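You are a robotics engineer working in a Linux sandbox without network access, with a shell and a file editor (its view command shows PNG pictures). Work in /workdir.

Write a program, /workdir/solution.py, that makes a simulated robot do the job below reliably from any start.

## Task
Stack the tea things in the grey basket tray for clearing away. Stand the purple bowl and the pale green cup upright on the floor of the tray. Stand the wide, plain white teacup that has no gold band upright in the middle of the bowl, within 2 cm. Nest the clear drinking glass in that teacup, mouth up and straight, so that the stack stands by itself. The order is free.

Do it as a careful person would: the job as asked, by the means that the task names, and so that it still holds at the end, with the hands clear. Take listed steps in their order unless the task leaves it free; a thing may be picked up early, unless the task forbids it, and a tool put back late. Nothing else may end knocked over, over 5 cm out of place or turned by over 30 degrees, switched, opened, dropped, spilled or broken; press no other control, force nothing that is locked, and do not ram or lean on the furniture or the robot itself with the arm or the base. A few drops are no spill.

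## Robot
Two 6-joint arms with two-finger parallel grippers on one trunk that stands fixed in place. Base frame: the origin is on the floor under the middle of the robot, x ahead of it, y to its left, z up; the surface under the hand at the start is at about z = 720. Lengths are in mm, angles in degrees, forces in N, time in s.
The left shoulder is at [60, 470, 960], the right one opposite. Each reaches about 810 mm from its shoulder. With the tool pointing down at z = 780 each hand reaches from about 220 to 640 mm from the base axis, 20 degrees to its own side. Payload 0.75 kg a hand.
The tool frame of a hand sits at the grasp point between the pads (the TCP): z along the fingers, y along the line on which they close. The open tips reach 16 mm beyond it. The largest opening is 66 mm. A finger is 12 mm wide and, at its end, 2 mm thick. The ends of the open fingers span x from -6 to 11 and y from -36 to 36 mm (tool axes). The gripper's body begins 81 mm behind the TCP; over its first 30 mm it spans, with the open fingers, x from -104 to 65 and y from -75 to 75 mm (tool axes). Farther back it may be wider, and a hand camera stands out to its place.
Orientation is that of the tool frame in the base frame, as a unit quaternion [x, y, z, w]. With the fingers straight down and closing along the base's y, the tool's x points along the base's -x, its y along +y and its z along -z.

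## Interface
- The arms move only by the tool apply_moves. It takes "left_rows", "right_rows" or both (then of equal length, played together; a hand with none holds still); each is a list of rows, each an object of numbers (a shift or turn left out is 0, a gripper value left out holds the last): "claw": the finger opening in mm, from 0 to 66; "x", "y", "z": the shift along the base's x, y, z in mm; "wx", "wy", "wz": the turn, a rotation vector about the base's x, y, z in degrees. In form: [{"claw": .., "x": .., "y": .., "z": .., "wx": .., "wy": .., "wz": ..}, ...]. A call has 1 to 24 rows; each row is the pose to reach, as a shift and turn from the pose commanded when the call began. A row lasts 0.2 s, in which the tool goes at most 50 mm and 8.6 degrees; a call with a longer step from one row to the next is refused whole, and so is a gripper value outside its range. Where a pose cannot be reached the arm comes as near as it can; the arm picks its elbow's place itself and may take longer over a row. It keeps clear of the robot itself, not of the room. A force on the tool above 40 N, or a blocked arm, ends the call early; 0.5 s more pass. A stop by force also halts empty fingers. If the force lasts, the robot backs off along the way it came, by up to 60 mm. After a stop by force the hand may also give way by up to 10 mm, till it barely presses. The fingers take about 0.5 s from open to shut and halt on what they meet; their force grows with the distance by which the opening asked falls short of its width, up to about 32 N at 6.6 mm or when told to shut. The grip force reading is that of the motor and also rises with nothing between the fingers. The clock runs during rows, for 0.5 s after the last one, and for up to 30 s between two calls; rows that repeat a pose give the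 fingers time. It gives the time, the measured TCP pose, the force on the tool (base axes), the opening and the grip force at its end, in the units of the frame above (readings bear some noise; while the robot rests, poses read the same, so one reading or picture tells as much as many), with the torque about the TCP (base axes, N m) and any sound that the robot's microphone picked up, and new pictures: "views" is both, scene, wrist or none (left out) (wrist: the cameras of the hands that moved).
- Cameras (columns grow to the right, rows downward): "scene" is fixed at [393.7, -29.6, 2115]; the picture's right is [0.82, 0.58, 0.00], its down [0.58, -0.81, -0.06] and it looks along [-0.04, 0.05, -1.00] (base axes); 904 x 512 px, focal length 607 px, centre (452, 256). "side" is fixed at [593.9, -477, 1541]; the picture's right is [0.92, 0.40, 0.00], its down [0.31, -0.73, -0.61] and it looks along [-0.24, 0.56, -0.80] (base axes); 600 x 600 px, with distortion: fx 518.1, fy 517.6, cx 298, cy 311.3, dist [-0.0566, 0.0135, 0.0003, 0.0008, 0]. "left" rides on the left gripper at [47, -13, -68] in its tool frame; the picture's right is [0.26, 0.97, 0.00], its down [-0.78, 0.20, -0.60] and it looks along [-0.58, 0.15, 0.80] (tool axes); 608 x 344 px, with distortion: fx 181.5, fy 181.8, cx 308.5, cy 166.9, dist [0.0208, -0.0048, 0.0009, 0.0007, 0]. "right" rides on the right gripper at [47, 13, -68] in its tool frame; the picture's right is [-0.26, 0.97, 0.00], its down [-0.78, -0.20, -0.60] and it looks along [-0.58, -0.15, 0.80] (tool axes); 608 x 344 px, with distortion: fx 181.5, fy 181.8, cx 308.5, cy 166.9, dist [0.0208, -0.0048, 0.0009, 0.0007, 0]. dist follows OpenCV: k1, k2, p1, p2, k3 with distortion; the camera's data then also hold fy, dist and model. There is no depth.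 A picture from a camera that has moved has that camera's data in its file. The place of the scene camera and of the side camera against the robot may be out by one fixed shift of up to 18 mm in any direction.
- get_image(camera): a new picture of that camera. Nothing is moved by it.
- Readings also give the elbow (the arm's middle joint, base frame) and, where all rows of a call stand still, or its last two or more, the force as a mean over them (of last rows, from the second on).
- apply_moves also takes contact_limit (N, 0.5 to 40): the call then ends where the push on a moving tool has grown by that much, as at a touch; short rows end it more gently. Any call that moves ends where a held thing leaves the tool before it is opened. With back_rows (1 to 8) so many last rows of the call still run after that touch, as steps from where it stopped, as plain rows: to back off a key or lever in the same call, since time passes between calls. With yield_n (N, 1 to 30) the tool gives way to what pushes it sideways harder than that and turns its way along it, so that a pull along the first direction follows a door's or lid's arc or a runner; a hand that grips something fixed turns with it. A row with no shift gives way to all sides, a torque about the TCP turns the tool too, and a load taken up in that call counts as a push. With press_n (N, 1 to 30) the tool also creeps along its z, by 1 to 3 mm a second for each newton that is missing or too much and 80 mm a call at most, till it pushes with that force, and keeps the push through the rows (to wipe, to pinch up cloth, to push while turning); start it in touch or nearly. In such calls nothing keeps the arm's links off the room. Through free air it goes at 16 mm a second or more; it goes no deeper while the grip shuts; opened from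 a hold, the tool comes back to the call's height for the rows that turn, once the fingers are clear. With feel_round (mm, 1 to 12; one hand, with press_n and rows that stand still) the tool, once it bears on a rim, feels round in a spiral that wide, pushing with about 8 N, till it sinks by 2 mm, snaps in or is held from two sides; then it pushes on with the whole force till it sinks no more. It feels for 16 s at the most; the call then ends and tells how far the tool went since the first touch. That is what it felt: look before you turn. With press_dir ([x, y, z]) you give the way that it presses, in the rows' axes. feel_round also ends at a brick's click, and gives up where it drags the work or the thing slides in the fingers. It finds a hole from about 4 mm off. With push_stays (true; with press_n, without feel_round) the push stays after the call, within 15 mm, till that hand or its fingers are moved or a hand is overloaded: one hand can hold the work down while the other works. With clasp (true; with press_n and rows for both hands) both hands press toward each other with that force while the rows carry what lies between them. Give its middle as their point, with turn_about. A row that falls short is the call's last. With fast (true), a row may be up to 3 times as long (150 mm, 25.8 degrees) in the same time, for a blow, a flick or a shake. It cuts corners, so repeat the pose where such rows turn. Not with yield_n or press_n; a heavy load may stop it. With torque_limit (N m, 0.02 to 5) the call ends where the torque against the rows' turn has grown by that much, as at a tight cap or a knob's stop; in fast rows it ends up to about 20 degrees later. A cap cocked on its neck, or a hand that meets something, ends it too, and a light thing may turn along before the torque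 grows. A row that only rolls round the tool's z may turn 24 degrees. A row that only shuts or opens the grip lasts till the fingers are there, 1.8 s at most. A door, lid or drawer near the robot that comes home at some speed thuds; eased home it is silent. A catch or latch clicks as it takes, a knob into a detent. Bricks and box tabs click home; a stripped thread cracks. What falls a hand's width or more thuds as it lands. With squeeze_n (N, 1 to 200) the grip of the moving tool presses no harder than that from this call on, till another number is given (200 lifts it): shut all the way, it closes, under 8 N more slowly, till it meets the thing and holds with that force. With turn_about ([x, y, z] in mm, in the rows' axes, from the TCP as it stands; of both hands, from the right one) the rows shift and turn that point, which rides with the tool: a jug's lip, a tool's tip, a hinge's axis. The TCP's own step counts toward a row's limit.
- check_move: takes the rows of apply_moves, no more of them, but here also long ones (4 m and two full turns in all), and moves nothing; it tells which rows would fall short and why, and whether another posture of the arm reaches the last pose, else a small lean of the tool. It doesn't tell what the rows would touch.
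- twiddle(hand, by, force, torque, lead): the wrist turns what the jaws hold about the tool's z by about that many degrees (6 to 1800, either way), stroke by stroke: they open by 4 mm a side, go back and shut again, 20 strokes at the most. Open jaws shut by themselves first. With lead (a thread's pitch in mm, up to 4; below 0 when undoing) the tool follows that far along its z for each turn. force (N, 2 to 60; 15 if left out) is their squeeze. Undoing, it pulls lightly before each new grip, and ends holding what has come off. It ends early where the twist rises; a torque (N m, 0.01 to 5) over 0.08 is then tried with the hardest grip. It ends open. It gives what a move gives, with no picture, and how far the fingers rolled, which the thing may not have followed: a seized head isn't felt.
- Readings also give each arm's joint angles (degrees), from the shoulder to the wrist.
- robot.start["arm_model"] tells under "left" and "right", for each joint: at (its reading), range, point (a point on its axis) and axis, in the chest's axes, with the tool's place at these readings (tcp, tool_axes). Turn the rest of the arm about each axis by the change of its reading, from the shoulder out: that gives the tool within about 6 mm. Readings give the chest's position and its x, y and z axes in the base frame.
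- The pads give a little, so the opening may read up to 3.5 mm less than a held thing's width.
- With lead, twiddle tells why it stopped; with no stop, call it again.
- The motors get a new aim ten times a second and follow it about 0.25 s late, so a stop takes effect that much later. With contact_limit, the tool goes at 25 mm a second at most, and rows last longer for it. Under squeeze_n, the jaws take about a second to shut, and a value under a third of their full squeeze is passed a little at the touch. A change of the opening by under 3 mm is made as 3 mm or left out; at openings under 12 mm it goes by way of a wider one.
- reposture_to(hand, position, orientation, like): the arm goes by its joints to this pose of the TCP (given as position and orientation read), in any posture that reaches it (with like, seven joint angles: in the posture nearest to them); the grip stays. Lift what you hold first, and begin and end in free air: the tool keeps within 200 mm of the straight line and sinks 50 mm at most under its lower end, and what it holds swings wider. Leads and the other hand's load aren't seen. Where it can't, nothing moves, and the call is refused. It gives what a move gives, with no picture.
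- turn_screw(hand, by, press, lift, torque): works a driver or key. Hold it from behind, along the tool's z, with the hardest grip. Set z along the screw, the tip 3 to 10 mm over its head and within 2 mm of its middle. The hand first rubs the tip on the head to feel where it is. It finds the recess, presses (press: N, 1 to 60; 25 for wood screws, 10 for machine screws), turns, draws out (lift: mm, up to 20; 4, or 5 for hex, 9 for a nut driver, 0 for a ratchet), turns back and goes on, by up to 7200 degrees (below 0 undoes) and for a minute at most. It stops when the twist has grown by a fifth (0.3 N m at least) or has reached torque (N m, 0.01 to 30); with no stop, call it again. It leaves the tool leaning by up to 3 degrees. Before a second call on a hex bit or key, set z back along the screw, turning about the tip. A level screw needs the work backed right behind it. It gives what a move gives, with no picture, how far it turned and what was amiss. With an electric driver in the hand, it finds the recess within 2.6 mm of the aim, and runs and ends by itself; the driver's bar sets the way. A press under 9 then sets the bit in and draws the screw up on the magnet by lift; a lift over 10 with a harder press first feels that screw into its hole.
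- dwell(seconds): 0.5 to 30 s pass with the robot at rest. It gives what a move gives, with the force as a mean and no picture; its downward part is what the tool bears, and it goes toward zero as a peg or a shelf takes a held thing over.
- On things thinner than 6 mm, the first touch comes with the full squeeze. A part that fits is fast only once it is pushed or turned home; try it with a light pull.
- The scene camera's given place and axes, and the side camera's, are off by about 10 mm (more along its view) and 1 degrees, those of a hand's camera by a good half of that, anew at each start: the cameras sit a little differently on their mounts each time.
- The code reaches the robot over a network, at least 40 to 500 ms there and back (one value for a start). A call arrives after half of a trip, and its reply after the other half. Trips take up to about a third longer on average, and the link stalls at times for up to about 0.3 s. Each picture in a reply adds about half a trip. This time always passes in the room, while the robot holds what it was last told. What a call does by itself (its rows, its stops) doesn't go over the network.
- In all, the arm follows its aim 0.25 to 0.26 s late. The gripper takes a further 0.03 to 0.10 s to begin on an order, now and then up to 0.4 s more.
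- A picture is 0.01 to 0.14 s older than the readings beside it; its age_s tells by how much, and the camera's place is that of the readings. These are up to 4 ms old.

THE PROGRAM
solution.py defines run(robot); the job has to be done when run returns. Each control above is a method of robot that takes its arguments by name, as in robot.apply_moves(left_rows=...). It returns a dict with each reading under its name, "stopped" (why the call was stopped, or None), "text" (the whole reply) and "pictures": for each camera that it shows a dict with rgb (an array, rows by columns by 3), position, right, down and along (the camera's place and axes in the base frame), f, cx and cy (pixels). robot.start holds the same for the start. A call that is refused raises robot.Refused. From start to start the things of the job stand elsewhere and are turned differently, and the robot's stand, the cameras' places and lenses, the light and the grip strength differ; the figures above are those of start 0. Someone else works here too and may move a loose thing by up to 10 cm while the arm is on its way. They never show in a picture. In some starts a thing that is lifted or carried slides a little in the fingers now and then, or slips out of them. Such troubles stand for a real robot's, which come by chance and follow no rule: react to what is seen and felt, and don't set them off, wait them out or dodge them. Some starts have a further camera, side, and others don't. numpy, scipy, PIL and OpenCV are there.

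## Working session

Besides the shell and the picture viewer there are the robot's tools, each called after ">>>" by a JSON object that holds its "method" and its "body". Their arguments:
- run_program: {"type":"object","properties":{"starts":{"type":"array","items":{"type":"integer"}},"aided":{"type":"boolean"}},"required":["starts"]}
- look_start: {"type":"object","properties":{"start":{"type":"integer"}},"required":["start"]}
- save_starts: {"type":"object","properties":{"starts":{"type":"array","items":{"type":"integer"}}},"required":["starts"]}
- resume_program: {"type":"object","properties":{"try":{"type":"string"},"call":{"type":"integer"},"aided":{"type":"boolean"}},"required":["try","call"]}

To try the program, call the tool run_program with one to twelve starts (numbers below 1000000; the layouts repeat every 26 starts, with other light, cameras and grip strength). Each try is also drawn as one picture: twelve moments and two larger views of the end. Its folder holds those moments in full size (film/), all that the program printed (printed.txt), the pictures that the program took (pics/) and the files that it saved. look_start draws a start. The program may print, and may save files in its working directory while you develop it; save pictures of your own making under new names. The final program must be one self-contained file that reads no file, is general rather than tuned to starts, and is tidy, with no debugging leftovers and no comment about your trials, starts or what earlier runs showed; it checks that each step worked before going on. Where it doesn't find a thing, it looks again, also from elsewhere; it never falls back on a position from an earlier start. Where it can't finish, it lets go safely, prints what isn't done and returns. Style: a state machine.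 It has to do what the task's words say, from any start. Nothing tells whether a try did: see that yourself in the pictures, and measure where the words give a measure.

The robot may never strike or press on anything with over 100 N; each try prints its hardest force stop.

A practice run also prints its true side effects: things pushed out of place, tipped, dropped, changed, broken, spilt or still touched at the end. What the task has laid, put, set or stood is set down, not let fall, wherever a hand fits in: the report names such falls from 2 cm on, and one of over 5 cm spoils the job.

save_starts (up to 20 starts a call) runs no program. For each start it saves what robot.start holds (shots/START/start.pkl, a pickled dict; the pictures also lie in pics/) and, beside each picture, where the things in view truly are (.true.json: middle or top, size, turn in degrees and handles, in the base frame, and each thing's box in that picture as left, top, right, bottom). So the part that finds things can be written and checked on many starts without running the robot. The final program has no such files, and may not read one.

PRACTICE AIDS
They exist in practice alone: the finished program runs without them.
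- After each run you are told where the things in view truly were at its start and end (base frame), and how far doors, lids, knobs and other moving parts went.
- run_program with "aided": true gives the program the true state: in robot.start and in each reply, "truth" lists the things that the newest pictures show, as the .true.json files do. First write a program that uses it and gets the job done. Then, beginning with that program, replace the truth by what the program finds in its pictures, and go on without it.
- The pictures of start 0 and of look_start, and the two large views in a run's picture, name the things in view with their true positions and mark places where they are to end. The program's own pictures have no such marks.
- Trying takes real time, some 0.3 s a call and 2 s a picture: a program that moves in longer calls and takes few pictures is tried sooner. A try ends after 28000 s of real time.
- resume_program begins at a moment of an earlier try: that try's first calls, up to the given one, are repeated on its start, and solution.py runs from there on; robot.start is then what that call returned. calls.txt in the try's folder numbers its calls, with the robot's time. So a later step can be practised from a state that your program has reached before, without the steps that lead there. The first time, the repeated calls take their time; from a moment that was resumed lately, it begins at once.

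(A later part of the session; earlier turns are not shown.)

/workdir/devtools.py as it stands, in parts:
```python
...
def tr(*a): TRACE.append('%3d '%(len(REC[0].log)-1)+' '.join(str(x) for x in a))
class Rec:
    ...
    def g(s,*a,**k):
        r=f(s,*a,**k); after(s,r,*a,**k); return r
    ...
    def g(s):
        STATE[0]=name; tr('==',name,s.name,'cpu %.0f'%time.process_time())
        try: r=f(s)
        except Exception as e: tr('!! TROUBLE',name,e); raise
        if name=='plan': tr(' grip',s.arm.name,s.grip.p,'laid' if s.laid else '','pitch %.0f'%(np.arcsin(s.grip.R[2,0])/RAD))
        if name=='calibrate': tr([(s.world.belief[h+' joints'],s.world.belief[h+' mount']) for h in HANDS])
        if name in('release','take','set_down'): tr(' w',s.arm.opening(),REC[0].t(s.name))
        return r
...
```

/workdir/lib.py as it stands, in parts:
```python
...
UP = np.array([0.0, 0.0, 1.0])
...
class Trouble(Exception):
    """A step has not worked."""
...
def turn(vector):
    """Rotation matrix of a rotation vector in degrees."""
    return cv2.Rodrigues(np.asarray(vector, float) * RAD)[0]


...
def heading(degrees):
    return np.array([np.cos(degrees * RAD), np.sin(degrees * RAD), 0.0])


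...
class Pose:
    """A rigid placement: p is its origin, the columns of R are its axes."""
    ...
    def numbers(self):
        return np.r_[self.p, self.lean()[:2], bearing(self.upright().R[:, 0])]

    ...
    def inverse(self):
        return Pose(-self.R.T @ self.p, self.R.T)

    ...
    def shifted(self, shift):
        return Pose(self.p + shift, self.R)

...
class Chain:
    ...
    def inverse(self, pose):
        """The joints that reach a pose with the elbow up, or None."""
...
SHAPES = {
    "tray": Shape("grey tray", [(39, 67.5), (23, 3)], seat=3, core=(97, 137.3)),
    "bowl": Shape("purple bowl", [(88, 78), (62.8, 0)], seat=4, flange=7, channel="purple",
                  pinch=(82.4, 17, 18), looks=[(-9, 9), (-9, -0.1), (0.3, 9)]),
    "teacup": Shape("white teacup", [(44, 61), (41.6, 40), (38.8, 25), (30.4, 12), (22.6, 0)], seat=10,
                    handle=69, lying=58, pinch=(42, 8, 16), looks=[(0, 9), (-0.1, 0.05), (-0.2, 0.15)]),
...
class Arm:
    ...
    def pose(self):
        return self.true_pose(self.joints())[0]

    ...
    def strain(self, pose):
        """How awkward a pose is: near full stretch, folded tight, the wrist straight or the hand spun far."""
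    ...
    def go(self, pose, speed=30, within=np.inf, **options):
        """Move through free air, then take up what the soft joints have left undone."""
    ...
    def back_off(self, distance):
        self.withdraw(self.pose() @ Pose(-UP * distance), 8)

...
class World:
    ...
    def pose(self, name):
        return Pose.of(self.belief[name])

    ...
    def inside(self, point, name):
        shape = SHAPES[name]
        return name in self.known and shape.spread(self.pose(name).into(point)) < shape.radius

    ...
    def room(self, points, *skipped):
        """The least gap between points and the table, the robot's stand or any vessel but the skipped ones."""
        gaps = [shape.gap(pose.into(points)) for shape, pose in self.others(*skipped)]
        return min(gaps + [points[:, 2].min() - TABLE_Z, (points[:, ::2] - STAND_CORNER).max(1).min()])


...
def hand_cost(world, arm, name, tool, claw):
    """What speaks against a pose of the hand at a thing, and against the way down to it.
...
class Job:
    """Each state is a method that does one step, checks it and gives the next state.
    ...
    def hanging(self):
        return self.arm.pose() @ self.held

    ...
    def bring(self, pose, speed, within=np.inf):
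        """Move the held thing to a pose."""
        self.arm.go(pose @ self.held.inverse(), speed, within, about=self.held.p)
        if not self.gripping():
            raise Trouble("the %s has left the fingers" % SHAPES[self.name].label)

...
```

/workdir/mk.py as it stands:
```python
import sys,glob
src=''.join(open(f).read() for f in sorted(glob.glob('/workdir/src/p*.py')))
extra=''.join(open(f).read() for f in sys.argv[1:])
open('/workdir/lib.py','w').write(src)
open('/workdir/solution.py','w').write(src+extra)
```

>>> {"method": "run_program", "body": {"starts": [45,2,3,4,5,7], "aided": true}}

```text
start 45: the program ran to its end; ended at 343 s after 181 calls; force stops 0; side effects: none; picture: runs/027_start45/film.png
truly, at the start (base frame, mm): purple plastic bowl middle [302.0, 379.0, 760.0], turned 95.0 degrees; grey basket tray top [440.0, 0.0, 723.0], turned -90.0 degrees; gold-banded cup middle [435.0, -254.0, 755.0], turned -90.0 degrees; teacup middle [520.0, 228.0, 751.0], turned -90.0 degrees; purple tub top [302.0, 379.0, 724.0], turned 95.0 degrees; drinking glass middle [320.0, -240.0, 774.0], turned -90.0 degrees; teacup top [520.0, 240.0, 727.0], turned -90.0 degrees; grey basket tray middle [440.0, 0.0, 754.0], turned -90.0 degrees; paper napkin middle [627.0, 403.0, 725.0], its own corners [[582.0, 457.0, 724.0], [599.0, 340.0, 725.0], [672.0, 350.0, 725.0], [656.0, 467.0, 725.0]], 100% lying open; paper napkin middle [630.0, 407.0, 724.0], its own corners [[587.0, 461.0, 724.0], [599.0, 344.0, 724.0], [673.0, 352.0, 724.0], [661.0, 469.0, 724.0]], 100% lying open; paper napkin middle [636.0, 399.0, 724.0], its own corners [[600.0, 458.0, 724.0], [599.0, 340.0, 724.0], [673.0, 340.0, 724.0], [674.0, 458.0, 724.0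]], 100% lying open
truly, at the end (base frame, mm): purple plastic bowl middle [375.0, -6.0, 763.0], turned -84.0 degrees; grey basket tray top [440.0, 0.0, 723.0], turned -90.0 degrees; gold-banded cup middle [528.0, -53.0, 758.0], turned 15.0 degrees; teacup middle [377.0, -13.0, 758.0], turned -117.0 degrees; purple tub top [375.0, -6.0, 727.0], turned -84.0 degrees; drinking glass middle [382.0, -2.0, 793.0], turned -41.0 degrees; teacup top [383.0, -2.0, 734.0], turned -117.0 degrees; left zip lip middle [231.0, -595.0, 723.0], turned -86.0 degrees; clear zip bag middle [298.0, -650.0, 727.0]; pink tea box lid middle [520.0, -405.0, 765.0], turned 25.0 degrees; middle zip lip middle [235.0, -655.0, 723.0], turned -86.0 degrees; pink tea box middle [520.0, -405.0, 743.0], turned 25.0 degrees; pink sugar box lid middle [565.0, -500.0, 765.0], turned 28.0 degrees; right zip lip middle [239.0, -714.0, 723.0], turned -86.0 degrees; bag clip catch middle [505.0, -572.0, 725.0], turned to -0.0 degrees (shut 0.0, open 35.0); bag clip arm middle [482.0, -614.0, 725.0], turned to 0.0 degrees (shut 0.0, open 70.0)
truly, parts that move: bag clip arm turns from 0 (shut) to 70 (open) degrees: 0 at the start, 0 to 0 on the way, 0 at the end; bag clip catch turns from 0 (shut) to 35 (open) degrees: -0 at the start, -0 to -0 on the way, -0 at the end
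lift: staged fall

start 2: the program ran to its end; ended at 378 s after 206 calls; force stops 0; side effects: none; picture: runs/027_start2/film.png
truly, at the start (base frame, mm): purple plastic bowl middle [325.0, 306.0, 760.0], turned -28.0 degrees; grey basket tray top [440.0, 0.0, 723.0], turned -90.0 degrees; gold-banded cup middle [435.0, -254.0, 755.0], turned -90.0 degrees; teacup middle [520.0, 228.0, 751.0], turned -90.0 degrees; purple tub top [325.0, 306.0, 724.0], turned -28.0 degrees; drinking glass middle [320.0, -240.0, 774.0], turned -90.0 degrees; teacup top [520.0, 240.0, 727.0], turned -90.0 degrees; grey basket tray middle [440.0, 0.0, 754.0], turned -90.0 degrees; small paper scrap middle [654.0, -23.0, 721.0], its own corners [[649.0, -12.0, 721.0], [649.0, -34.0, 721.0], [659.0, -34.0, 721.0], [659.0, -12.0, 720.0]], 100% lying open; pink tea box lid middle [520.0, -405.0, 765.0], turned 25.0 degrees
truly, at the end (base frame, mm): purple plastic bowl middle [374.0, 3.0, 763.0], turned -163.0 degrees; grey basket tray top [440.0, 0.0, 723.0], turned -90.0 degrees; gold-banded cup middle [520.0, -49.0, 758.0], turned 30.0 degrees; teacup middle [378.0, -6.0, 758.0], turned -116.0 degrees; purple tub top [374.0, 3.0, 727.0], turned -163.0 degrees; drinking glass middle [383.0, 6.0, 793.0], turned 4.0 degrees; teacup top [384.0, 5.0, 734.0], turned -116.0 degrees; left zip lip middle [231.0, -595.0, 723.0], turned -86.0 degrees; pink tea box lid middle [520.0, -405.0, 765.0], turned 25.0 degrees; clear zip bag middle [298.0, -650.0, 727.0]; middle zip lip middle [235.0, -655.0, 723.0], turned -86.0 degrees; pink tea box middle [520.0, -405.0, 743.0], turned 25.0 degrees; pink sugar box lid middle [565.0, -500.0, 765.0], turned 28.0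 degrees; bag clip catch middle [505.0, -572.0, 725.0], turned to -0.0 degrees (shut 0.0, open 35.0); bag clip arm middle [482.0, -614.0, 725.0], turned to 0.0 degrees (shut 0.0, open 70.0); right zip lip middle [239.0, -714.0, 723.0], turned -86.0 degrees
truly, parts that move: bag clip catch turns from 0 (shut) to 35 (open) degrees: -0 at the start, -0 to -0 on the way, -0 at the end; bag clip arm turns from 0 (shut) to 70 (open) degrees: 0 at the start, 0 to 0 on the way, 0 at the end
lift: staged fall
carry: the right arm was stopped: stopped in row 9 (right hand): the held thing left the tool; the commanded pose is now the measured one

start 3: the program ran to its end; ended at 394 s after 191 calls; force stops 0; side effects: none; picture: runs/027_start3/film.png
truly, at the start (base frame, mm): purple plastic bowl middle [340.0, 277.0, 760.0], turned -121.0 degrees; grey basket tray top [376.0, -15.0, 723.0], turned -94.0 degrees; gold-banded cup middle [435.0, -254.0, 755.0], turned -90.0 degrees; teacup middle [520.0, 228.0, 751.0], turned -90.0 degrees; purple tub top [340.0, 277.0, 724.0], turned -121.0 degrees; drinking glass middle [320.0, -240.0, 774.0], turned -90.0 degrees; teacup top [520.0, 240.0, 727.0], turned -90.0 degrees; grey basket tray middle [376.0, -15.0, 754.0], turned -94.0 degrees; pink tea box lid middle [520.0, -405.0, 765.0], turned 25.0 degrees; small paper scrap middle [654.0, -23.0, 721.0], its own corners [[649.0, -12.0, 721.0], [649.0, -34.0, 721.0], [659.0, -34.0, 721.0], [659.0, -12.0, 720.0]], 100% lying open; pink tea box middle [520.0, -405.0, 743.0], turned 25.0 degrees
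truly, at the end (base frame, mm): purple plastic bowl middle [315.0, 1.0, 763.0], turned -120.0 degrees; grey basket tray top [376.0, -15.0, 723.0], turned -94.0 degrees; gold-banded cup middle [460.0, -72.0, 758.0], turned 18.0 degrees; teacup middle [318.0, -9.0, 758.0], turned -120.0 degrees; purple tub top [315.0, 1.0, 727.0], turned -120.0 degrees; drinking glass middle [321.0, 2.0, 792.0], turned 30.0 degrees; teacup top [324.0, 1.0, 734.0], turned -120.0 degrees; left zip lip middle [231.0, -595.0, 723.0], turned -86.0 degrees; pink tea box lid middle [520.0, -405.0, 765.0], turned 25.0 degrees; clear zip bag middle [298.0, -650.0, 727.0]; middle zip lip middle [235.0, -655.0, 723.0], turned -86.0 degrees; pink tea box middle [520.0, -405.0, 743.0], turned 25.0 degrees; pink sugar box lid middle [565.0, -500.0, 765.0], turned 28.0 degrees; right zip lip middle [239.0, -714.0, 723.0], turned -86.0 degrees; bag clip arm middle [482.0, -614.0, 725.0], turned to 0.0 degrees (shut 0.0, open 70.0); yellow bag clip middle [483.0, -619.0, 725.0], turned 62.0 degrees
truly, parts that move: bag clip catch turns from 0 (shut) to 35 (open) degrees: -0 at the start, -0 to -0 on the way, -0 at the end; bag clip arm turns from 0 (shut) to 70 (open) degrees: 0 at the start, 0 to 0 on the way, 0 at the end
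approach: the purple bowl is not where it was
lift: staged fall

start 4: the program ran to its end; ended at 379 s after 192 calls; force stops 0; side effects: none; picture: runs/027_start4/film.png
truly, at the start (base frame, mm): purple plastic bowl middle [314.0, 345.0, 760.0], turned -143.0 degrees; grey basket tray top [413.0, -83.0, 723.0], turned 82.0 degrees; gold-banded cup middle [435.0, -304.0, 755.0], turned -90.0 degrees; teacup middle [520.0, 178.0, 751.0], turned -90.0 degrees; purple tub top [314.0, 345.0, 724.0], turned -143.0 degrees; drinking glass middle [320.0, -290.0, 774.0], turned -90.0 degrees; teacup top [520.0, 190.0, 727.0], turned -90.0 degrees; grey basket tray middle [413.0, -83.0, 754.0], turned 82.0 degrees; paper napkin middle [627.0, 353.0, 725.0], its own corners [[582.0, 407.0, 724.0], [599.0, 290.0, 725.0], [672.0, 300.0, 725.0], [656.0, 417.0, 725.0]], 100% lying open; paper napkin middle [630.0, 357.0, 724.0], its own corners [[587.0, 411.0, 724.0], [599.0, 294.0, 724.0], [673.0, 302.0, 724.0], [661.0, 419.0, 724.0]], 100% lying open; paper napkin middle [636.0, 349.0, 724.0], its own corners [[600.0, 408.0, 724.0], [599.0, 290.0, 724.0], [673.0, 290.0, 724.0], [673.0, 408.0, 724.0]], 100% lying open; small paper scrap middle [654.0, -73.0, 721.0], its own corners [[649.0, -62.0, 721.0], [649.0, -84.0, 721.0], [659.0, -84.0, 721.0], [659.0, -62.0, 720.0]], 100% lying open
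truly, at the end (base frame, mm): purple plastic bowl middle [351.0, -53.0, 763.0], turned -99.0 degrees; grey basket tray top [413.0, -83.0, 723.0], turned 82.0 degrees; gold-banded cup middle [492.0, -151.0, 758.0], turned -30.0 degrees; teacup middle [352.0, -61.0, 758.0], turned -130.0 degrees; purple tub top [351.0, -53.0, 727.0], turned -99.0 degrees; drinking glass middle [360.0, -52.0, 793.0], turned 10.0 degrees; teacup top [359.0, -52.0, 734.0], turned -130.0 degrees; pink tea box lid middle [520.0, -455.0, 765.0], turned 25.0 degrees; left zip lip middle [231.0, -645.0, 723.0], turned -86.0 degrees; pink tea box middle [520.0, -455.0, 743.0], turned 25.0 degrees; clear zip bag middle [298.0, -700.0, 727.0]; middle zip lip middle [235.0, -705.0, 723.0], turned -86.0 degrees; pink sugar box lid middle [565.0, -550.0, 765.0], turned 28.0 degrees; pink sugar box middle [565.0, -550.0, 743.0], turned 28.0 degrees
truly, parts that move: bag clip catch turns from 0 (shut) to 35 (open) degrees: -0 at the start, -0 to -0 on the way, -0 at the end; bag clip arm turns from 0 (shut) to 70 (open) degrees: 0 at the start, 0 to 0 on the way, 0 at the end
approach: the purple bowl is not where it was
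lift: staged fall

start 5: the program ran to its end; ended at 381 s after 177 calls; force stops 0; side effects: none; picture: runs/027_start5/film.png
truly, at the start (base frame, mm): purple plastic bowl middle [324.0, 354.0, 760.0], turned 135.0 degrees; grey basket tray top [448.0, -22.0, 723.0], turned -79.0 degrees; gold-banded cup middle [435.0, -254.0, 755.0], turned -90.0 degrees; teacup middle [520.0, 228.0, 751.0], turned -90.0 degrees; purple tub top [324.0, 354.0, 724.0], turned 135.0 degrees; drinking glass middle [320.0, -240.0, 774.0], turned -90.0 degrees; teacup top [520.0, 240.0, 727.0], turned -90.0 degrees; grey basket tray middle [448.0, -22.0, 754.0], turned -79.0 degrees; small paper scrap middle [654.0, -23.0, 721.0], its own corners [[649.0, -12.0, 721.0], [649.0, -34.0, 721.0], [659.0, -34.0, 721.0], [659.0, -12.0, 720.0]], 100% lying open; paper napkin middle [627.0, 403.0, 725.0], its own corners [[582.0, 457.0, 724.0], [599.0, 340.0, 725.0], [672.0, 350.0, 725.0], [656.0, 467.0, 725.0]], 100% lying open; paper napkin middle [630.0, 407.0, 724.0], its own corners [[587.0, 461.0, 724.0], [599.0, 344.0, 724.0], [673.0, 352.0, 724.0], [661.0, 469.0, 724.0]], 100% lying open; paper napkin middle [636.0, 399.0, 724.0], its own corners [[600.0, 458.0, 724.0], [599.0, 340.0, 724.0], [673.0, 340.0, 724.0], [674.0, 458.0, 724.0]], 100% lying open; pink tea box lid middle [520.0, -405.0, 765.0], turned 25.0 degrees; pink tea box middle [520.0, -405.0, 743.0], turned 25.0 degrees
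truly, at the end (base frame, mm): purple plastic bowl middle [381.0, -11.0, 763.0], turned 165.0 degrees; grey basket tray top [448.0, -22.0, 723.0], turned -79.0 degrees; gold-banded cup middle [526.0, -61.0, 758.0], turned 36.0 degrees; teacup middle [382.0, -18.0, 758.0], turned -118.0 degrees; purple tub top [381.0, -11.0, 727.0], turned 165.0 degrees; drinking glass middle [388.0, -8.0, 793.0], turned 55.0 degrees; teacup top [387.0, -7.0, 734.0], turned -118.0 degrees; left zip lip middle [231.0, -595.0, 723.0], turned -86.0 degrees; pink tea box lid middle [520.0, -405.0, 765.0], turned 25.0 degrees; clear zip bag middle [298.0, -650.0, 727.0]; middle zip lip middle [235.0, -655.0, 723.0], turned -86.0 degrees; pink tea box middle [520.0, -405.0, 743.0], turned 25.0 degrees; pink sugar box lid middle [565.0, -500.0, 765.0], turned 28.0 degrees; bag clip catch middle [505.0, -572.0, 725.0], turned to -0.0 degrees (shut 0.0, open 35.0); bag clip arm middle [482.0, -614.0, 725.0], turned to 0.0 degrees (shut 0.0, open 70.0); right zip lip middle [239.0, -714.0, 723.0], turned -86.0 degrees
truly, parts that move: bag clip catch turns from 0 (shut) to 35 (open) degrees: -0 at the start, -0 to -0 on the way, -0 at the end; bag clip arm turns from 0 (shut) to 70 (open) degrees: 0 at the start, 0 to 0 on the way, 0 at the end
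lift: staged fall

start 7: the program ran to its end; ended at 357 s after 177 calls; force stops 0; side effects: none; picture: runs/027_start7/film.png
truly, at the start (base frame, mm): purple plastic bowl middle [319.0, 280.0, 760.0], turned -168.0 degrees; grey basket tray top [453.0, -52.0, 723.0], turned 93.0 degrees; gold-banded cup middle [435.0, -304.0, 755.0], turned -90.0 degrees; teacup middle [520.0, 178.0, 751.0], turned -90.0 degrees; purple tub top [319.0, 280.0, 724.0], turned -168.0 degrees; drinking glass middle [320.0, -290.0, 774.0], turned -90.0 degrees; teacup top [520.0, 190.0, 727.0], turned -90.0 degrees; grey basket tray middle [453.0, -52.0, 754.0], turned 93.0 degrees
truly, at the end (base frame, mm): purple plastic bowl middle [387.0, -29.0, 763.0], turned 71.0 degrees; grey basket tray top [453.0, -52.0, 723.0], turned 93.0 degrees; gold-banded cup middle [530.0, -105.0, 758.0], turned 11.0 degrees; teacup middle [383.0, -36.0, 758.0], turned -147.0 degrees; purple tub top [387.0, -29.0, 727.0], turned 71.0 degrees; drinking glass middle [392.0, -29.0, 793.0], turned -39.0 degrees; teacup top [393.0, -29.0, 734.0], turned -147.0 degrees; pink tea box lid middle [520.0, -455.0, 765.0], turned 25.0 degrees; left zip lip middle [231.0, -645.0, 723.0], turned -86.0 degrees; pink tea box middle [520.0, -455.0, 743.0], turned 25.0 degrees; clear zip bag middle [298.0, -700.0, 727.0]; middle zip lip middle [235.0, -705.0, 723.0], turned -86.0 degrees; pink sugar box lid middle [565.0, -550.0, 765.0], turned 28.0 degrees; bag clip arm middle [482.0, -663.0, 725.0], turned to 0.0 degrees (shut 0.0, open 70.0); pink sugar box middle [565.0, -550.0, 743.0], turned 28.0 degrees; yellow bag clip middle [483.0, -669.0, 725.0], turned 62.0 degrees
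truly, parts that move: bag clip arm turns from 0 (shut) to 70 (open) degrees: 0 at the start, 0 to 0 on the way, 0 at the end; bag clip catch turns from 0 (shut) to 35 (open) degrees: -0 at the start, -0 to -0 on the way, -0 at the end
lift: staged fall
```

```bash
cd /workdir; grep -h STAGED runs/027_*/trace.txt | cut -c1-150; grep -c turn_round runs/027_*/trace.txt; awk '/STAGED/{f=1} f' runs/027_start2/trace.txt | grep -v "guess\|fit#.* glass .* glass" | cut -c1-200 | head -64
```

```text
139 STAGED way 295 [ 317.5 -240.7  719.5] {'name': 'drinking glass', 'centre': [351.0, -307.0, 774.0], 'size': [72.0, 70.0, 108.0], 'yaw': -90.0, 'til
149 STAGED way 238 [ 323.2 -241.7  718.6] {'name': 'drinking glass', 'centre': [281.0, -310.0, 774.0], 'size': [72.0, 70.0, 108.0], 'yaw': -87.0, 'til
152 STAGED way 140 [ 322.5 -292.   719.5] {'name': 'drinking glass', 'centre': [262.0, -241.0, 774.0], 'size': [72.0, 70.0, 108.0], 'yaw': -93.0, 'til
141 STAGED way 139 [ 324.5 -242.6  717.9] {'name': 'drinking glass', 'centre': [279.0, -181.0, 774.0], 'size': [72.0, 70.0, 108.0], 'yaw': -114.0, 'ti
137 STAGED way 233 [ 315.3 -239.5  719.3] {'name': 'drinking glass', 'centre': [279.0, -300.0, 774.0], 'size': [72.0, 70.0, 108.0], 'yaw': -82.0, 'til
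138 STAGED way 16 [ 325.8 -290.7  720.1] {'name': 'drinking glass', 'centre': [386.0, -272.0, 774.0], 'size': [72.0, 70.0, 108.0], 'yaw': -85.0, 'tilt
runs/027_start2/trace.txt:0
runs/027_start3/trace.txt:0
runs/027_start4/trace.txt:0
runs/027_start45/trace.txt:0
runs/027_start5/trace.txt:0
runs/027_start7/trace.txt:0
139 STAGED way 295 [ 317.5 -240.7  719.5] {'name': 'drinking glass', 'centre': [351.0, -307.0, 774.0], 'size': [72.0, 70.0, 108.0], 'yaw': -90.0, 'tilt': 0, 'foot_top_z': [720.0, 828.0]}
139 == recover glass cpu 21
140   move right [ 321.  -205.5  909.8] v 8 err [-0.7  1.2  0.9 -0.1  0.   0.3] F [ 0.4 -0.2 -8.8] w 0.0 elb 105 j6 50 
140 == retrace glass cpu 21
141   move right [ 324.7 -241.9  922.2] v 30 err [ 1.3 -1.5 -0.  -0.3 -0.  -0.2] F [-11.1  -7.3  -1.6] w 51.8 elb 104 j6 38 
142   fit#100 right tray 37/0.73 bowl 26/0.96 teacup 57/0.98 cup 0/0.00
144   move right [ 343.6 -288.8  936.4] v 30 err [-0.4  0.6  1.1  0.1 -0.1  0.1] F [11.6  7.8  0.2] w 51.8 elb 115 j6 -56 
145   fit#101 right tray 61/0.97 bowl 48/1.00 teacup 22/1.00 cup 15/1.00
145 == choose glass cpu 21
147   move right [ 270. -450. 1040.] v 30 err [ 0.   0.9 -0.9 -0.  -0.1  0.2] F [-0.2  0.8 -9.1] w 51.8 elb 120 j6 8 
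148   fit#102 scene tray 166/1.00 bowl 77/1.00 teacup 35/1.00 cup 29/1.00
149   fit#103 side tray 134/0.95 bowl 55/0.98 teacup 31/0.84 cup 30/0.90
149  locate glass 4 True [ 350.4 -310.1  717.4   -2.     0.7   -0. ] TRUE [ 351. -307.  720.] tilt 0 yaw -90.0
149 == plan glass cpu 24
149  grip right [10.7 30.5 85.7]  pitch -0
149 == approach glass cpu 24
150   move right [ 362.1 -276.7  895. ] v 30 err [ 0.3 -1.   0.2  0.1  0.3  0.1] F [-10.4  -7.5  -0.1] w 29.7 elb 108 j6 54 
151   fit#111 right tray 44/1.00 bowl 0/0.00 teacup 0/0.00 cup 42/0.98 glass 161/0.65
151  at glass [ 350.5 -307.3  717.7    1.5    0.    -0. ] TRUE [ 351. -307.  720.] tilt 0 yaw -90.0
152   move right [ 362.5 -275.7  869.1] v 20 err [-0.6  0.3 -0.8  0.   0.1 -0.2] F [2.2 2.4 5.6] w 29.7 elb 112 j6 52 
153   fit#112 right tray 44/1.00 bowl 0/0.00 teacup 0/0.00 cup 35/0.91 glass 176/0.65
153  at glass [ 350.6 -306.6  718.7    1.1   -0.3   -0. ] TRUE [ 351. -307.  720.] tilt 0 yaw -90.0
154   move right [ 361.4 -275.5  842.9] v 20 err [0.5 0.4 0.7 0.  0.1 0.1] F [3.3 1.2 6.1] w 29.7 elb 114 j6 53 
155   fit#113 right tray 45/1.00 bowl 0/0.00 teacup 0/0.00 cup 10/0.70 glass 205/0.74
155  at glass [ 350.5 -307.   718.9    0.8   -0.3   -0. ] TRUE [ 351. -307.  720.] tilt 0 yaw -90.0
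155 == take glass cpu 25
156   move right [ 360.7 -277.5  805. ] v 8 err [-1.   1.4 -0.1  0.1 -0.   0.3] F [3.  0.8 6.3] w 29.7 elb 116 j6 54 
157   fit#114 right tray 47/1.00 bowl 0/0.00 teacup 0/0.00 cup 0/0.00 glass 244/0.73
157  at glass [ 350.8 -307.2  719.2    0.4   -0.4   -0. ] TRUE [ 351. -307.  720.] tilt 0 yaw -90.0
158  w 2.8 TRUE [ 351. -306.  720.] tilt 0 yaw -92.0
158 == lift glass cpu 25
159   move right [ 359.7 -277.4  828.4] v 7 err [-0.5  1.4 -2.  -0.   0.1 -0.1] F [ -1.5  -1.2 -12. ] w 2.8 elb 115 j6 54 
160   fit#115 right tray 70/0.84 bowl 0/0.00 teacup 0/0.00 cup 0/0.00
160   fit#116 right glass 185/0.83
160   fit#117 right glass 186/0.77
160   fit#118 right glass 183/0.57
160  held glass [ 0.2 -0.7  1.6 -0.9  0.1 -0.1] [ 349.4 -306.3  742.8   -0.7   -0.2    0.2] TRUE [ 350. -305.  742.] tilt 0 yaw -92.0
160 == carry glass cpu 26
162   move right [ 359.5 -276.4  901.8] v 14 err [ 1.  -0.7 -1.9  0.4  0.  -0.2] F [-0.2  1.2  0.5] w 0.0 elb 110 j6 52 STOP stopped in row 9 (right hand): the held thing left the tool; the commanded 
162 !! TROUBLE carry the right arm was stopped: stopped in row 9 (right hand): the held thing left the tool; the commanded pose is now the measured one
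162 == recover glass cpu 26
163   move right [ 361.4 -274.8  944.8] v 8 err [-3.8 -0.3 -8.9 -0.9  0.8  0.4] F [ 0.7  0.4 -8.3] w 0.0 elb 106 j6 52 
163 == retrace glass cpu 26
164   move right [ 356.6 -308.2  922.2] v 30 err [ 0.3 -1.1 -0.4 -0.1  0.1 -0.2] F [-12.5  -5.3  -2.3] w 52.5 elb 106 j6 38 
165   fit#119 right tray 37/1.00 bowl 16/0.50 teacup 0/0.00 cup 46/0.93
167   move right [ 382.7 -348.2  936.4] v 30 err [-0.9  0.7  1.2  0.1 -0.1 -0.2] F [13.3  5.1  1.3] w 52.5 elb 114 j6 -56 
168   fit#120 right tray 69/0.87 bowl 18/0.89 teacup 11/0.91 cup 18/0.89
168 == choose glass cpu 26
169   move right [ 270. -450. 1040.] v 30 err [ 0.2 -0.   0.3 -0.1 -0.3  0.2] F [ 3.8  0.7 -7.5] w 52.5 elb 120 j6 8 
170   fit#121 scene tray 166/1.00 bowl 77/1.00 teacup 35/1.00 cup 29/1.00
171   fit#122 side tray 134/0.96 bowl 56/0.98 teacup 31/0.84 cup 30/0.87
171  locate glass 4 True [ 364.5 -274.6  717.7   -0.    -1.2   -0. ] TRUE [ 364. -274.  720.] tilt 0 yaw -84.0
171 == plan glass cpu 29
171  grip right [-6.  31.8 85.7]  pitch -0
171 == approach glass cpu 29
172   move right [ 356.8 -242.7  895. ] v 30 err [ 0.   1.7 -0.7  0.2  0.3  0.2] F [-10.   -8.8   0.5] w 30.4 elb 108 j6 30 
173   fit#130 right tray 39/0.95 bowl 38/0.92 teacup 39/0.95 cup 0/0.00 glass 162/0.74
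173  at glass [ 363.4 -274.4  718.3    0.8   -0.5   -0. ] TRUE [ 364. -274.  720.] tilt 0 yaw -84.0
174   move right [ 354.6 -239.8  869.3] v 20 err [-0.3 -0.3  0.7 -0.   0.1  0. ] F [1.9 1.5 6.5] w 30.4 elb 110 j6 30 
175   fit#131 right tray 40/0.88 bowl 43/0.98 teacup 14/1.00 cup 0/0.00 glass 175/0.74
175  at glass [ 363.4 -274.3  718.4    1.    -0.6   -0. ] TRUE [ 364. -274.  720.] tilt 0 yaw -84.0
176   move right [ 355.4 -241.7  842.5] v 20 err [ 1.5 -1.5  0.3  0.1  0.1 -0.3] F [1.8 2.2 5.8] w 30.4 elb 112 j6 30 
177   fit#132 right tray 42/0.93 bowl 40/1.00 teacup 3/1.00 cup 0/0.00 glass 212/0.67
177  at glass [ 362.9 -272.9  718.9    0.7   -0.7   -0. ] TRUE [ 364. -274.  720.] tilt 0 yaw -84.0
```

```bash
cd /workdir; cat > topple.py <<'E'


# ---- practice only: tip the glass over, so that the recovery can be worked on
_done=[False]; _way=[None]; _lift,_plan=Job.lift,Job.plan; SEED=globals().get('SEED',0)
def plan(s):
    r=_plan(s)
    if s.name!='glass' or _done[0]: return r
    w=s.world; g=w.pose('glass'); rng=np.random.default_rng(SEED+int(abs(np.sum(s.robot.start['left_position'])*10)))
    for _ in range(300):
        way=rng.uniform(0,360); d=heading(way)
        ends=np.array([g.p+d*k+UP*35+np.cross(UP,d)*e for k in (60,100,135) for e in (-20,20)])
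        if w.room(ends,'glass')<19.9 or any(w.inside(e+d*15,'tray') for e in ends): continue
        o=[]
        for side,flip,sg in product((-90,90),(-1,1),(-1,1)):
            grip=SHAPES['glass'].grip(way+side-g.numbers()[5],flip,sg*26,0.5); tool=g@grip
            if tool.R[:,2]@d<0: continue
            T=turn(np.cross(UP,d)*46); piv=g.p+d*27
            o.append((hand_cost(w,s.arm,'glass',tool,30)+s.arm.strain(Pose(piv+T@(tool.p-piv),T@tool.R)),grip))
        c,grip=min(o,key=lambda x:x[0])
        if c<25: break
    s.grip=grip; _way[0]=way
    return r
def lift(s):
    if s.name!='glass' or _done[0]: return _lift(s)
    _done[0]=True; w,arm=s.world,s.arm; g=s.hanging(); d=heading(_way[0]); piv=g.p+d*27
    for a in (23,46):
        T=turn(np.cross(UP,d)*a); s.bring(Pose(piv+T@(g.p-piv)+UP*3,T@g.R),8)
    arm.grip(36); arm.back_off(45); arm.grip(0); arm.go(g.shifted(UP*70)@s.held.inverse(),14)
    tr('STAGED way %.0f'%_way[0],g.p,REC[0].truth.get('glass'))
    raise Trouble('staged fall')
Job.lift,Job.plan=lift,plan
E
python3 mk.py devtools.py topple.py
```

```text
(no output)
```

>>> {"method": "run_program", "body": {"starts": [45,1,3,5], "aided": true}}

```text
start 45: the program ran to its end; ended at 471 s after 239 calls; force stops 0; side effects: none; picture: runs/028_start45/film.png
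truly, at the start (base frame, mm): purple plastic bowl middle [302.0, 379.0, 760.0], turned 95.0 degrees; grey basket tray top [440.0, 0.0, 723.0], turned -90.0 degrees; gold-banded cup middle [435.0, -254.0, 755.0], turned -90.0 degrees; teacup middle [520.0, 228.0, 751.0], turned -90.0 degrees; purple tub top [302.0, 379.0, 724.0], turned 95.0 degrees; drinking glass middle [320.0, -240.0, 774.0], turned -90.0 degrees; teacup top [520.0, 240.0, 727.0], turned -90.0 degrees; grey basket tray middle [440.0, 0.0, 754.0], turned -90.0 degrees; paper napkin middle [627.0, 403.0, 725.0], its own corners [[582.0, 457.0, 724.0], [599.0, 340.0, 725.0], [672.0, 350.0, 725.0], [656.0, 467.0, 725.0]], 100% lying open; paper napkin middle [630.0, 407.0, 724.0], its own corners [[587.0, 461.0, 724.0], [599.0, 344.0, 724.0], [673.0, 352.0, 724.0], [661.0, 469.0, 724.0]], 100% lying open; paper napkin middle [636.0, 399.0, 724.0], its own corners [[600.0, 458.0, 724.0], [599.0, 340.0, 724.0], [673.0, 340.0, 724.0], [674.0, 458.0, 724.0]], 100% lying open
truly, at the end (base frame, mm): purple plastic bowl middle [381.0, -3.0, 763.0], turned -83.0 degrees; grey basket tray top [440.0, 0.0, 723.0], turned -90.0 degrees; gold-banded cup middle [525.0, -59.0, 758.0], turned 21.0 degrees; teacup middle [379.0, -11.0, 758.0], turned -118.0 degrees; purple tub top [381.0, -3.0, 727.0], turned -83.0 degrees; drinking glass middle [385.0, 0.0, 793.0], turned 148.0 degrees; teacup top [384.0, -1.0, 734.0], turned -118.0 degrees; left zip lip middle [231.0, -595.0, 723.0], turned -86.0 degrees; clear zip bag middle [298.0, -650.0, 727.0]; pink tea box lid middle [520.0, -405.0, 765.0], turned 25.0 degrees; middle zip lip middle [235.0, -655.0, 723.0], turned -86.0 degrees; pink tea box middle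 [520.0, -405.0, 743.0], turned 25.0 degrees; pink sugar box lid middle [565.0, -500.0, 765.0], turned 28.0 degrees; right zip lip middle [239.0, -714.0, 723.0], turned -86.0 degrees; bag clip catch middle [505.0, -572.0, 725.0], turned to -0.0 degrees (shut 0.0, open 35.0); bag clip arm middle [482.0, -614.0, 725.0], turned to 0.0 degrees (shut 0.0, open 70.0)
truly, parts that move: bag clip arm turns from 0 (shut) to 70 (open) degrees: 0 at the start, 0 to 0 on the way, 0 at the end; bag clip catch turns from 0 (shut) to 35 (open) degrees: -0 at the start, -0 to -0 on the way, -0 at the end
lift: staged fall

start 1: the program ran to its end; ended at 460 s after 235 calls; force stops 0; side effects: none; picture: runs/028_start1/film.png
truly, at the start (base frame, mm): purple plastic bowl middle [329.0, 299.0, 760.0], turned 62.0 degrees; grey basket tray top [440.0, 0.0, 723.0], turned -90.0 degrees; gold-banded cup middle [435.0, -254.0, 755.0], turned -90.0 degrees; teacup middle [520.0, 228.0, 751.0], turned -90.0 degrees; purple tub top [329.0, 299.0, 724.0], turned 62.0 degrees; drinking glass middle [320.0, -240.0, 774.0], turned -90.0 degrees; teacup top [520.0, 240.0, 727.0], turned -90.0 degrees; grey basket tray middle [440.0, 0.0, 754.0], turned -90.0 degrees; small paper scrap middle [654.0, -23.0, 721.0], its own corners [[649.0, -12.0, 721.0], [649.0, -34.0, 721.0], [659.0, -34.0, 721.0], [659.0, -12.0, 720.0]], 100% lying open; pink tea box lid middle [520.0, -405.0, 765.0], turned 25.0 degrees; pink tea box middle [520.0, -405.0, 743.0], turned 25.0 degrees
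truly, at the end (base frame, mm): purple plastic bowl middle [378.0, -3.0, 763.0], turned -73.0 degrees; grey basket tray top [440.0, 0.0, 723.0], turned -90.0 degrees; gold-banded cup middle [525.0, -47.0, 758.0], turned 45.0 degrees; teacup middle [378.0, -11.0, 758.0], turned -119.0 degrees; purple tub top [378.0, -2.0, 727.0], turned -73.0 degrees; drinking glass middle [384.0, 0.0, 793.0], turned -3.0 degrees; teacup top [384.0, 0.0, 734.0], turned -119.0 degrees; left zip lip middle [231.0, -595.0, 723.0], turned -86.0 degrees; pink tea box lid middle [520.0, -405.0, 765.0], turned 25.0 degrees; clear zip bag middle [298.0, -650.0, 727.0]; middle zip lip middle [235.0, -655.0, 723.0], turned -86.0 degrees; pink tea box middle [520.0, -405.0, 743.0], turned 25.0 degrees; pink sugar box lid middle [565.0, -500.0, 765.0], turned 28.0 degrees; bag clip catch middle [505.0, -572.0, 725.0], turned to -0.0 degrees (shut 0.0, open 35.0); bag clip arm middle [482.0, -613.0, 725.0], turned to 0.0 degrees (shut 0.0, open 70.0); right zip lip middle [239.0, -714.0, 723.0], turned -86.0 degrees
truly, parts that move: bag clip catch turns from 0 (shut) to 35 (open) degrees: -0 at the start, -0 to -0 on the way, -0 at the end; bag clip arm turns from 0 (shut) to 70 (open) degrees: 0 at the start, 0 to 0 on the way, 0 at the end
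lift: staged fall

start 3: the program ran to its end; ended at 391 s after 185 calls; force stops 0; side effects: glass tipped; picture: runs/028_start3/film.png
truly, at the start (base frame, mm): purple plastic bowl middle [340.0, 277.0, 760.0], turned -121.0 degrees; grey basket tray top [376.0, -15.0, 723.0], turned -94.0 degrees; gold-banded cup middle [435.0, -254.0, 755.0], turned -90.0 degrees; teacup middle [520.0, 228.0, 751.0], turned -90.0 degrees; purple tub top [340.0, 277.0, 724.0], turned -121.0 degrees; drinking glass middle [320.0, -240.0, 774.0], turned -90.0 degrees; teacup top [520.0, 240.0, 727.0], turned -90.0 degrees; grey basket tray middle [376.0, -15.0, 754.0], turned -94.0 degrees; pink tea box lid middle [520.0, -405.0, 765.0], turned 25.0 degrees; small paper scrap middle [654.0, -23.0, 721.0], its own corners [[649.0, -12.0, 721.0], [649.0, -34.0, 721.0], [659.0, -34.0, 721.0], [659.0, -12.0, 720.0]], 100% lying open; pink tea box middle [520.0, -405.0, 743.0], turned 25.0 degrees
truly, at the end (base frame, mm): purple plastic bowl middle [313.0, -8.0, 763.0], turned -150.0 degrees; grey basket tray top [376.0, -15.0, 723.0], turned -94.0 degrees; gold-banded cup middle [464.0, -74.0, 758.0], turned 24.0 degrees; teacup middle [313.0, -16.0, 758.0], turned -117.0 degrees; purple tub top [313.0, -8.0, 727.0], turned -150.0 degrees; drinking glass middle [311.0, -328.0, 751.0], turned -6.0 degrees; teacup top [319.0, -5.0, 734.0], turned -117.0 degrees; left zip lip middle [231.0, -595.0, 723.0], turned -86.0 degrees; clear zip bag middle [298.0, -650.0, 727.0]; middle zip lip middle [235.0, -655.0, 723.0], turned -86.0 degrees; pink tea box lid middle [520.0, -405.0, 765.0], turned 25.0 degrees; pink tea box middle [520.0, -405.0, 743.0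], turned 25.0 degrees; pink sugar box lid middle [565.0, -500.0, 765.0], turned 28.0 degrees; right zip lip middle [239.0, -714.0, 723.0], turned -86.0 degrees; bag clip arm middle [482.0, -614.0, 725.0], turned to 0.0 degrees (shut 0.0, open 70.0); yellow bag clip middle [483.0, -619.0, 725.0], turned 62.0 degrees
truly, parts that move: bag clip catch turns from 0 (shut) to 35 (open) degrees: -0 at the start, -0 to -0 on the way, -0 at the end; bag clip arm turns from 0 (shut) to 70 (open) degrees: 0 at the start, 0 to 0 on the way, 0 at the end
approach: the purple bowl is not where it was
lift: staged fall
plan: no grip on the drinking glass will do
plan: no grip on the drinking glass will do
plan: no grip on the drinking glass will do
plan: no grip on the drinking glass will do
plan: no grip on the drinking glass will do
plan: no grip on the drinking glass will do
plan: no grip on the drinking glass will do
plan: no grip on the drinking glass will do
plan: no grip on the drinking glass will do
Not done: the drinking glass does not stand in the white teacup.

start 5: the program ran to its end; ended at 515 s after 234 calls; force stops 0; side effects: none; picture: runs/028_start5/film.png
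truly, at the start (base frame, mm): purple plastic bowl middle [324.0, 354.0, 760.0], turned 135.0 degrees; grey basket tray top [448.0, -22.0, 723.0], turned -79.0 degrees; gold-banded cup middle [435.0, -254.0, 755.0], turned -90.0 degrees; teacup middle [520.0, 228.0, 751.0], turned -90.0 degrees; purple tub top [324.0, 354.0, 724.0], turned 135.0 degrees; drinking glass middle [320.0, -240.0, 774.0], turned -90.0 degrees; teacup top [520.0, 240.0, 727.0], turned -90.0 degrees; grey basket tray middle [448.0, -22.0, 754.0], turned -79.0 degrees; small paper scrap middle [654.0, -23.0, 721.0], its own corners [[649.0, -12.0, 721.0], [649.0, -34.0, 721.0], [659.0, -34.0, 721.0], [659.0, -12.0, 720.0]], 100% lying open; paper napkin middle [627.0, 403.0, 725.0], its own corners [[582.0, 457.0, 724.0], [599.0, 340.0, 725.0], [672.0, 350.0, 725.0], [656.0, 467.0, 725.0]], 100% lying open; paper napkin middle [630.0, 407.0, 724.0], its own corners [[587.0, 461.0, 724.0], [599.0, 344.0, 724.0], [673.0, 352.0, 724.0], [661.0, 469.0, 724.0]], 100% lying open; paper napkin middle [636.0, 399.0, 724.0], its own corners [[600.0, 458.0, 724.0], [599.0, 340.0, 724.0], [673.0, 340.0, 724.0], [674.0, 458.0, 724.0]], 100% lying open; pink tea box lid middle [520.0, -405.0, 765.0], turned 25.0 degrees; pink tea box middle [520.0, -405.0, 743.0], turned 25.0 degrees
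truly, at the end (base frame, mm): purple plastic bowl middle [381.0, -14.0, 763.0], turned 165.0 degrees; grey basket tray top [448.0, -22.0, 723.0], turned -79.0 degrees; gold-banded cup middle [532.0, -59.0, 758.0], turned 34.0 degrees; teacup middle [381.0, -21.0, 758.0], turned -118.0 degrees; purple tub top [381.0, -14.0, 727.0], turned 165.0 degrees; drinking glass middle [386.0, -10.0, 793.0], turned -43.0 degrees; teacup top [386.0, -10.0, 734.0], turned -118.0 degrees; left zip lip middle [231.0, -595.0, 723.0], turned -86.0 degrees; pink tea box lid middle [520.0, -405.0, 765.0], turned 25.0 degrees; clear zip bag middle [298.0, -650.0, 727.0]; middle zip lip middle [235.0, -655.0, 723.0], turned -86.0 degrees; pink tea box middle [520.0, -405.0, 743.0], turned 25.0 degrees; pink sugar box lid middle [565.0, -500.0, 765.0], turned 28.0 degrees; bag clip catch middle [505.0, -572.0, 725.0], turned to -0.0 degrees (shut 0.0, open 35.0); bag clip arm middle [482.0, -614.0, 725.0], turned to 0.0 degrees (shut 0.0, open 70.0); right zip lip middle [239.0, -714.0, 723.0], turned -86.0 degrees
truly, parts that move: bag clip catch turns from 0 (shut) to 35 (open) degrees: -0 at the start, -0 to -0 on the way, -0 at the end; bag clip arm turns from 0 (shut) to 70 (open) degrees: 0 at the start, 0 to 0 on the way, 0 at the end
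lift: staged fall
```

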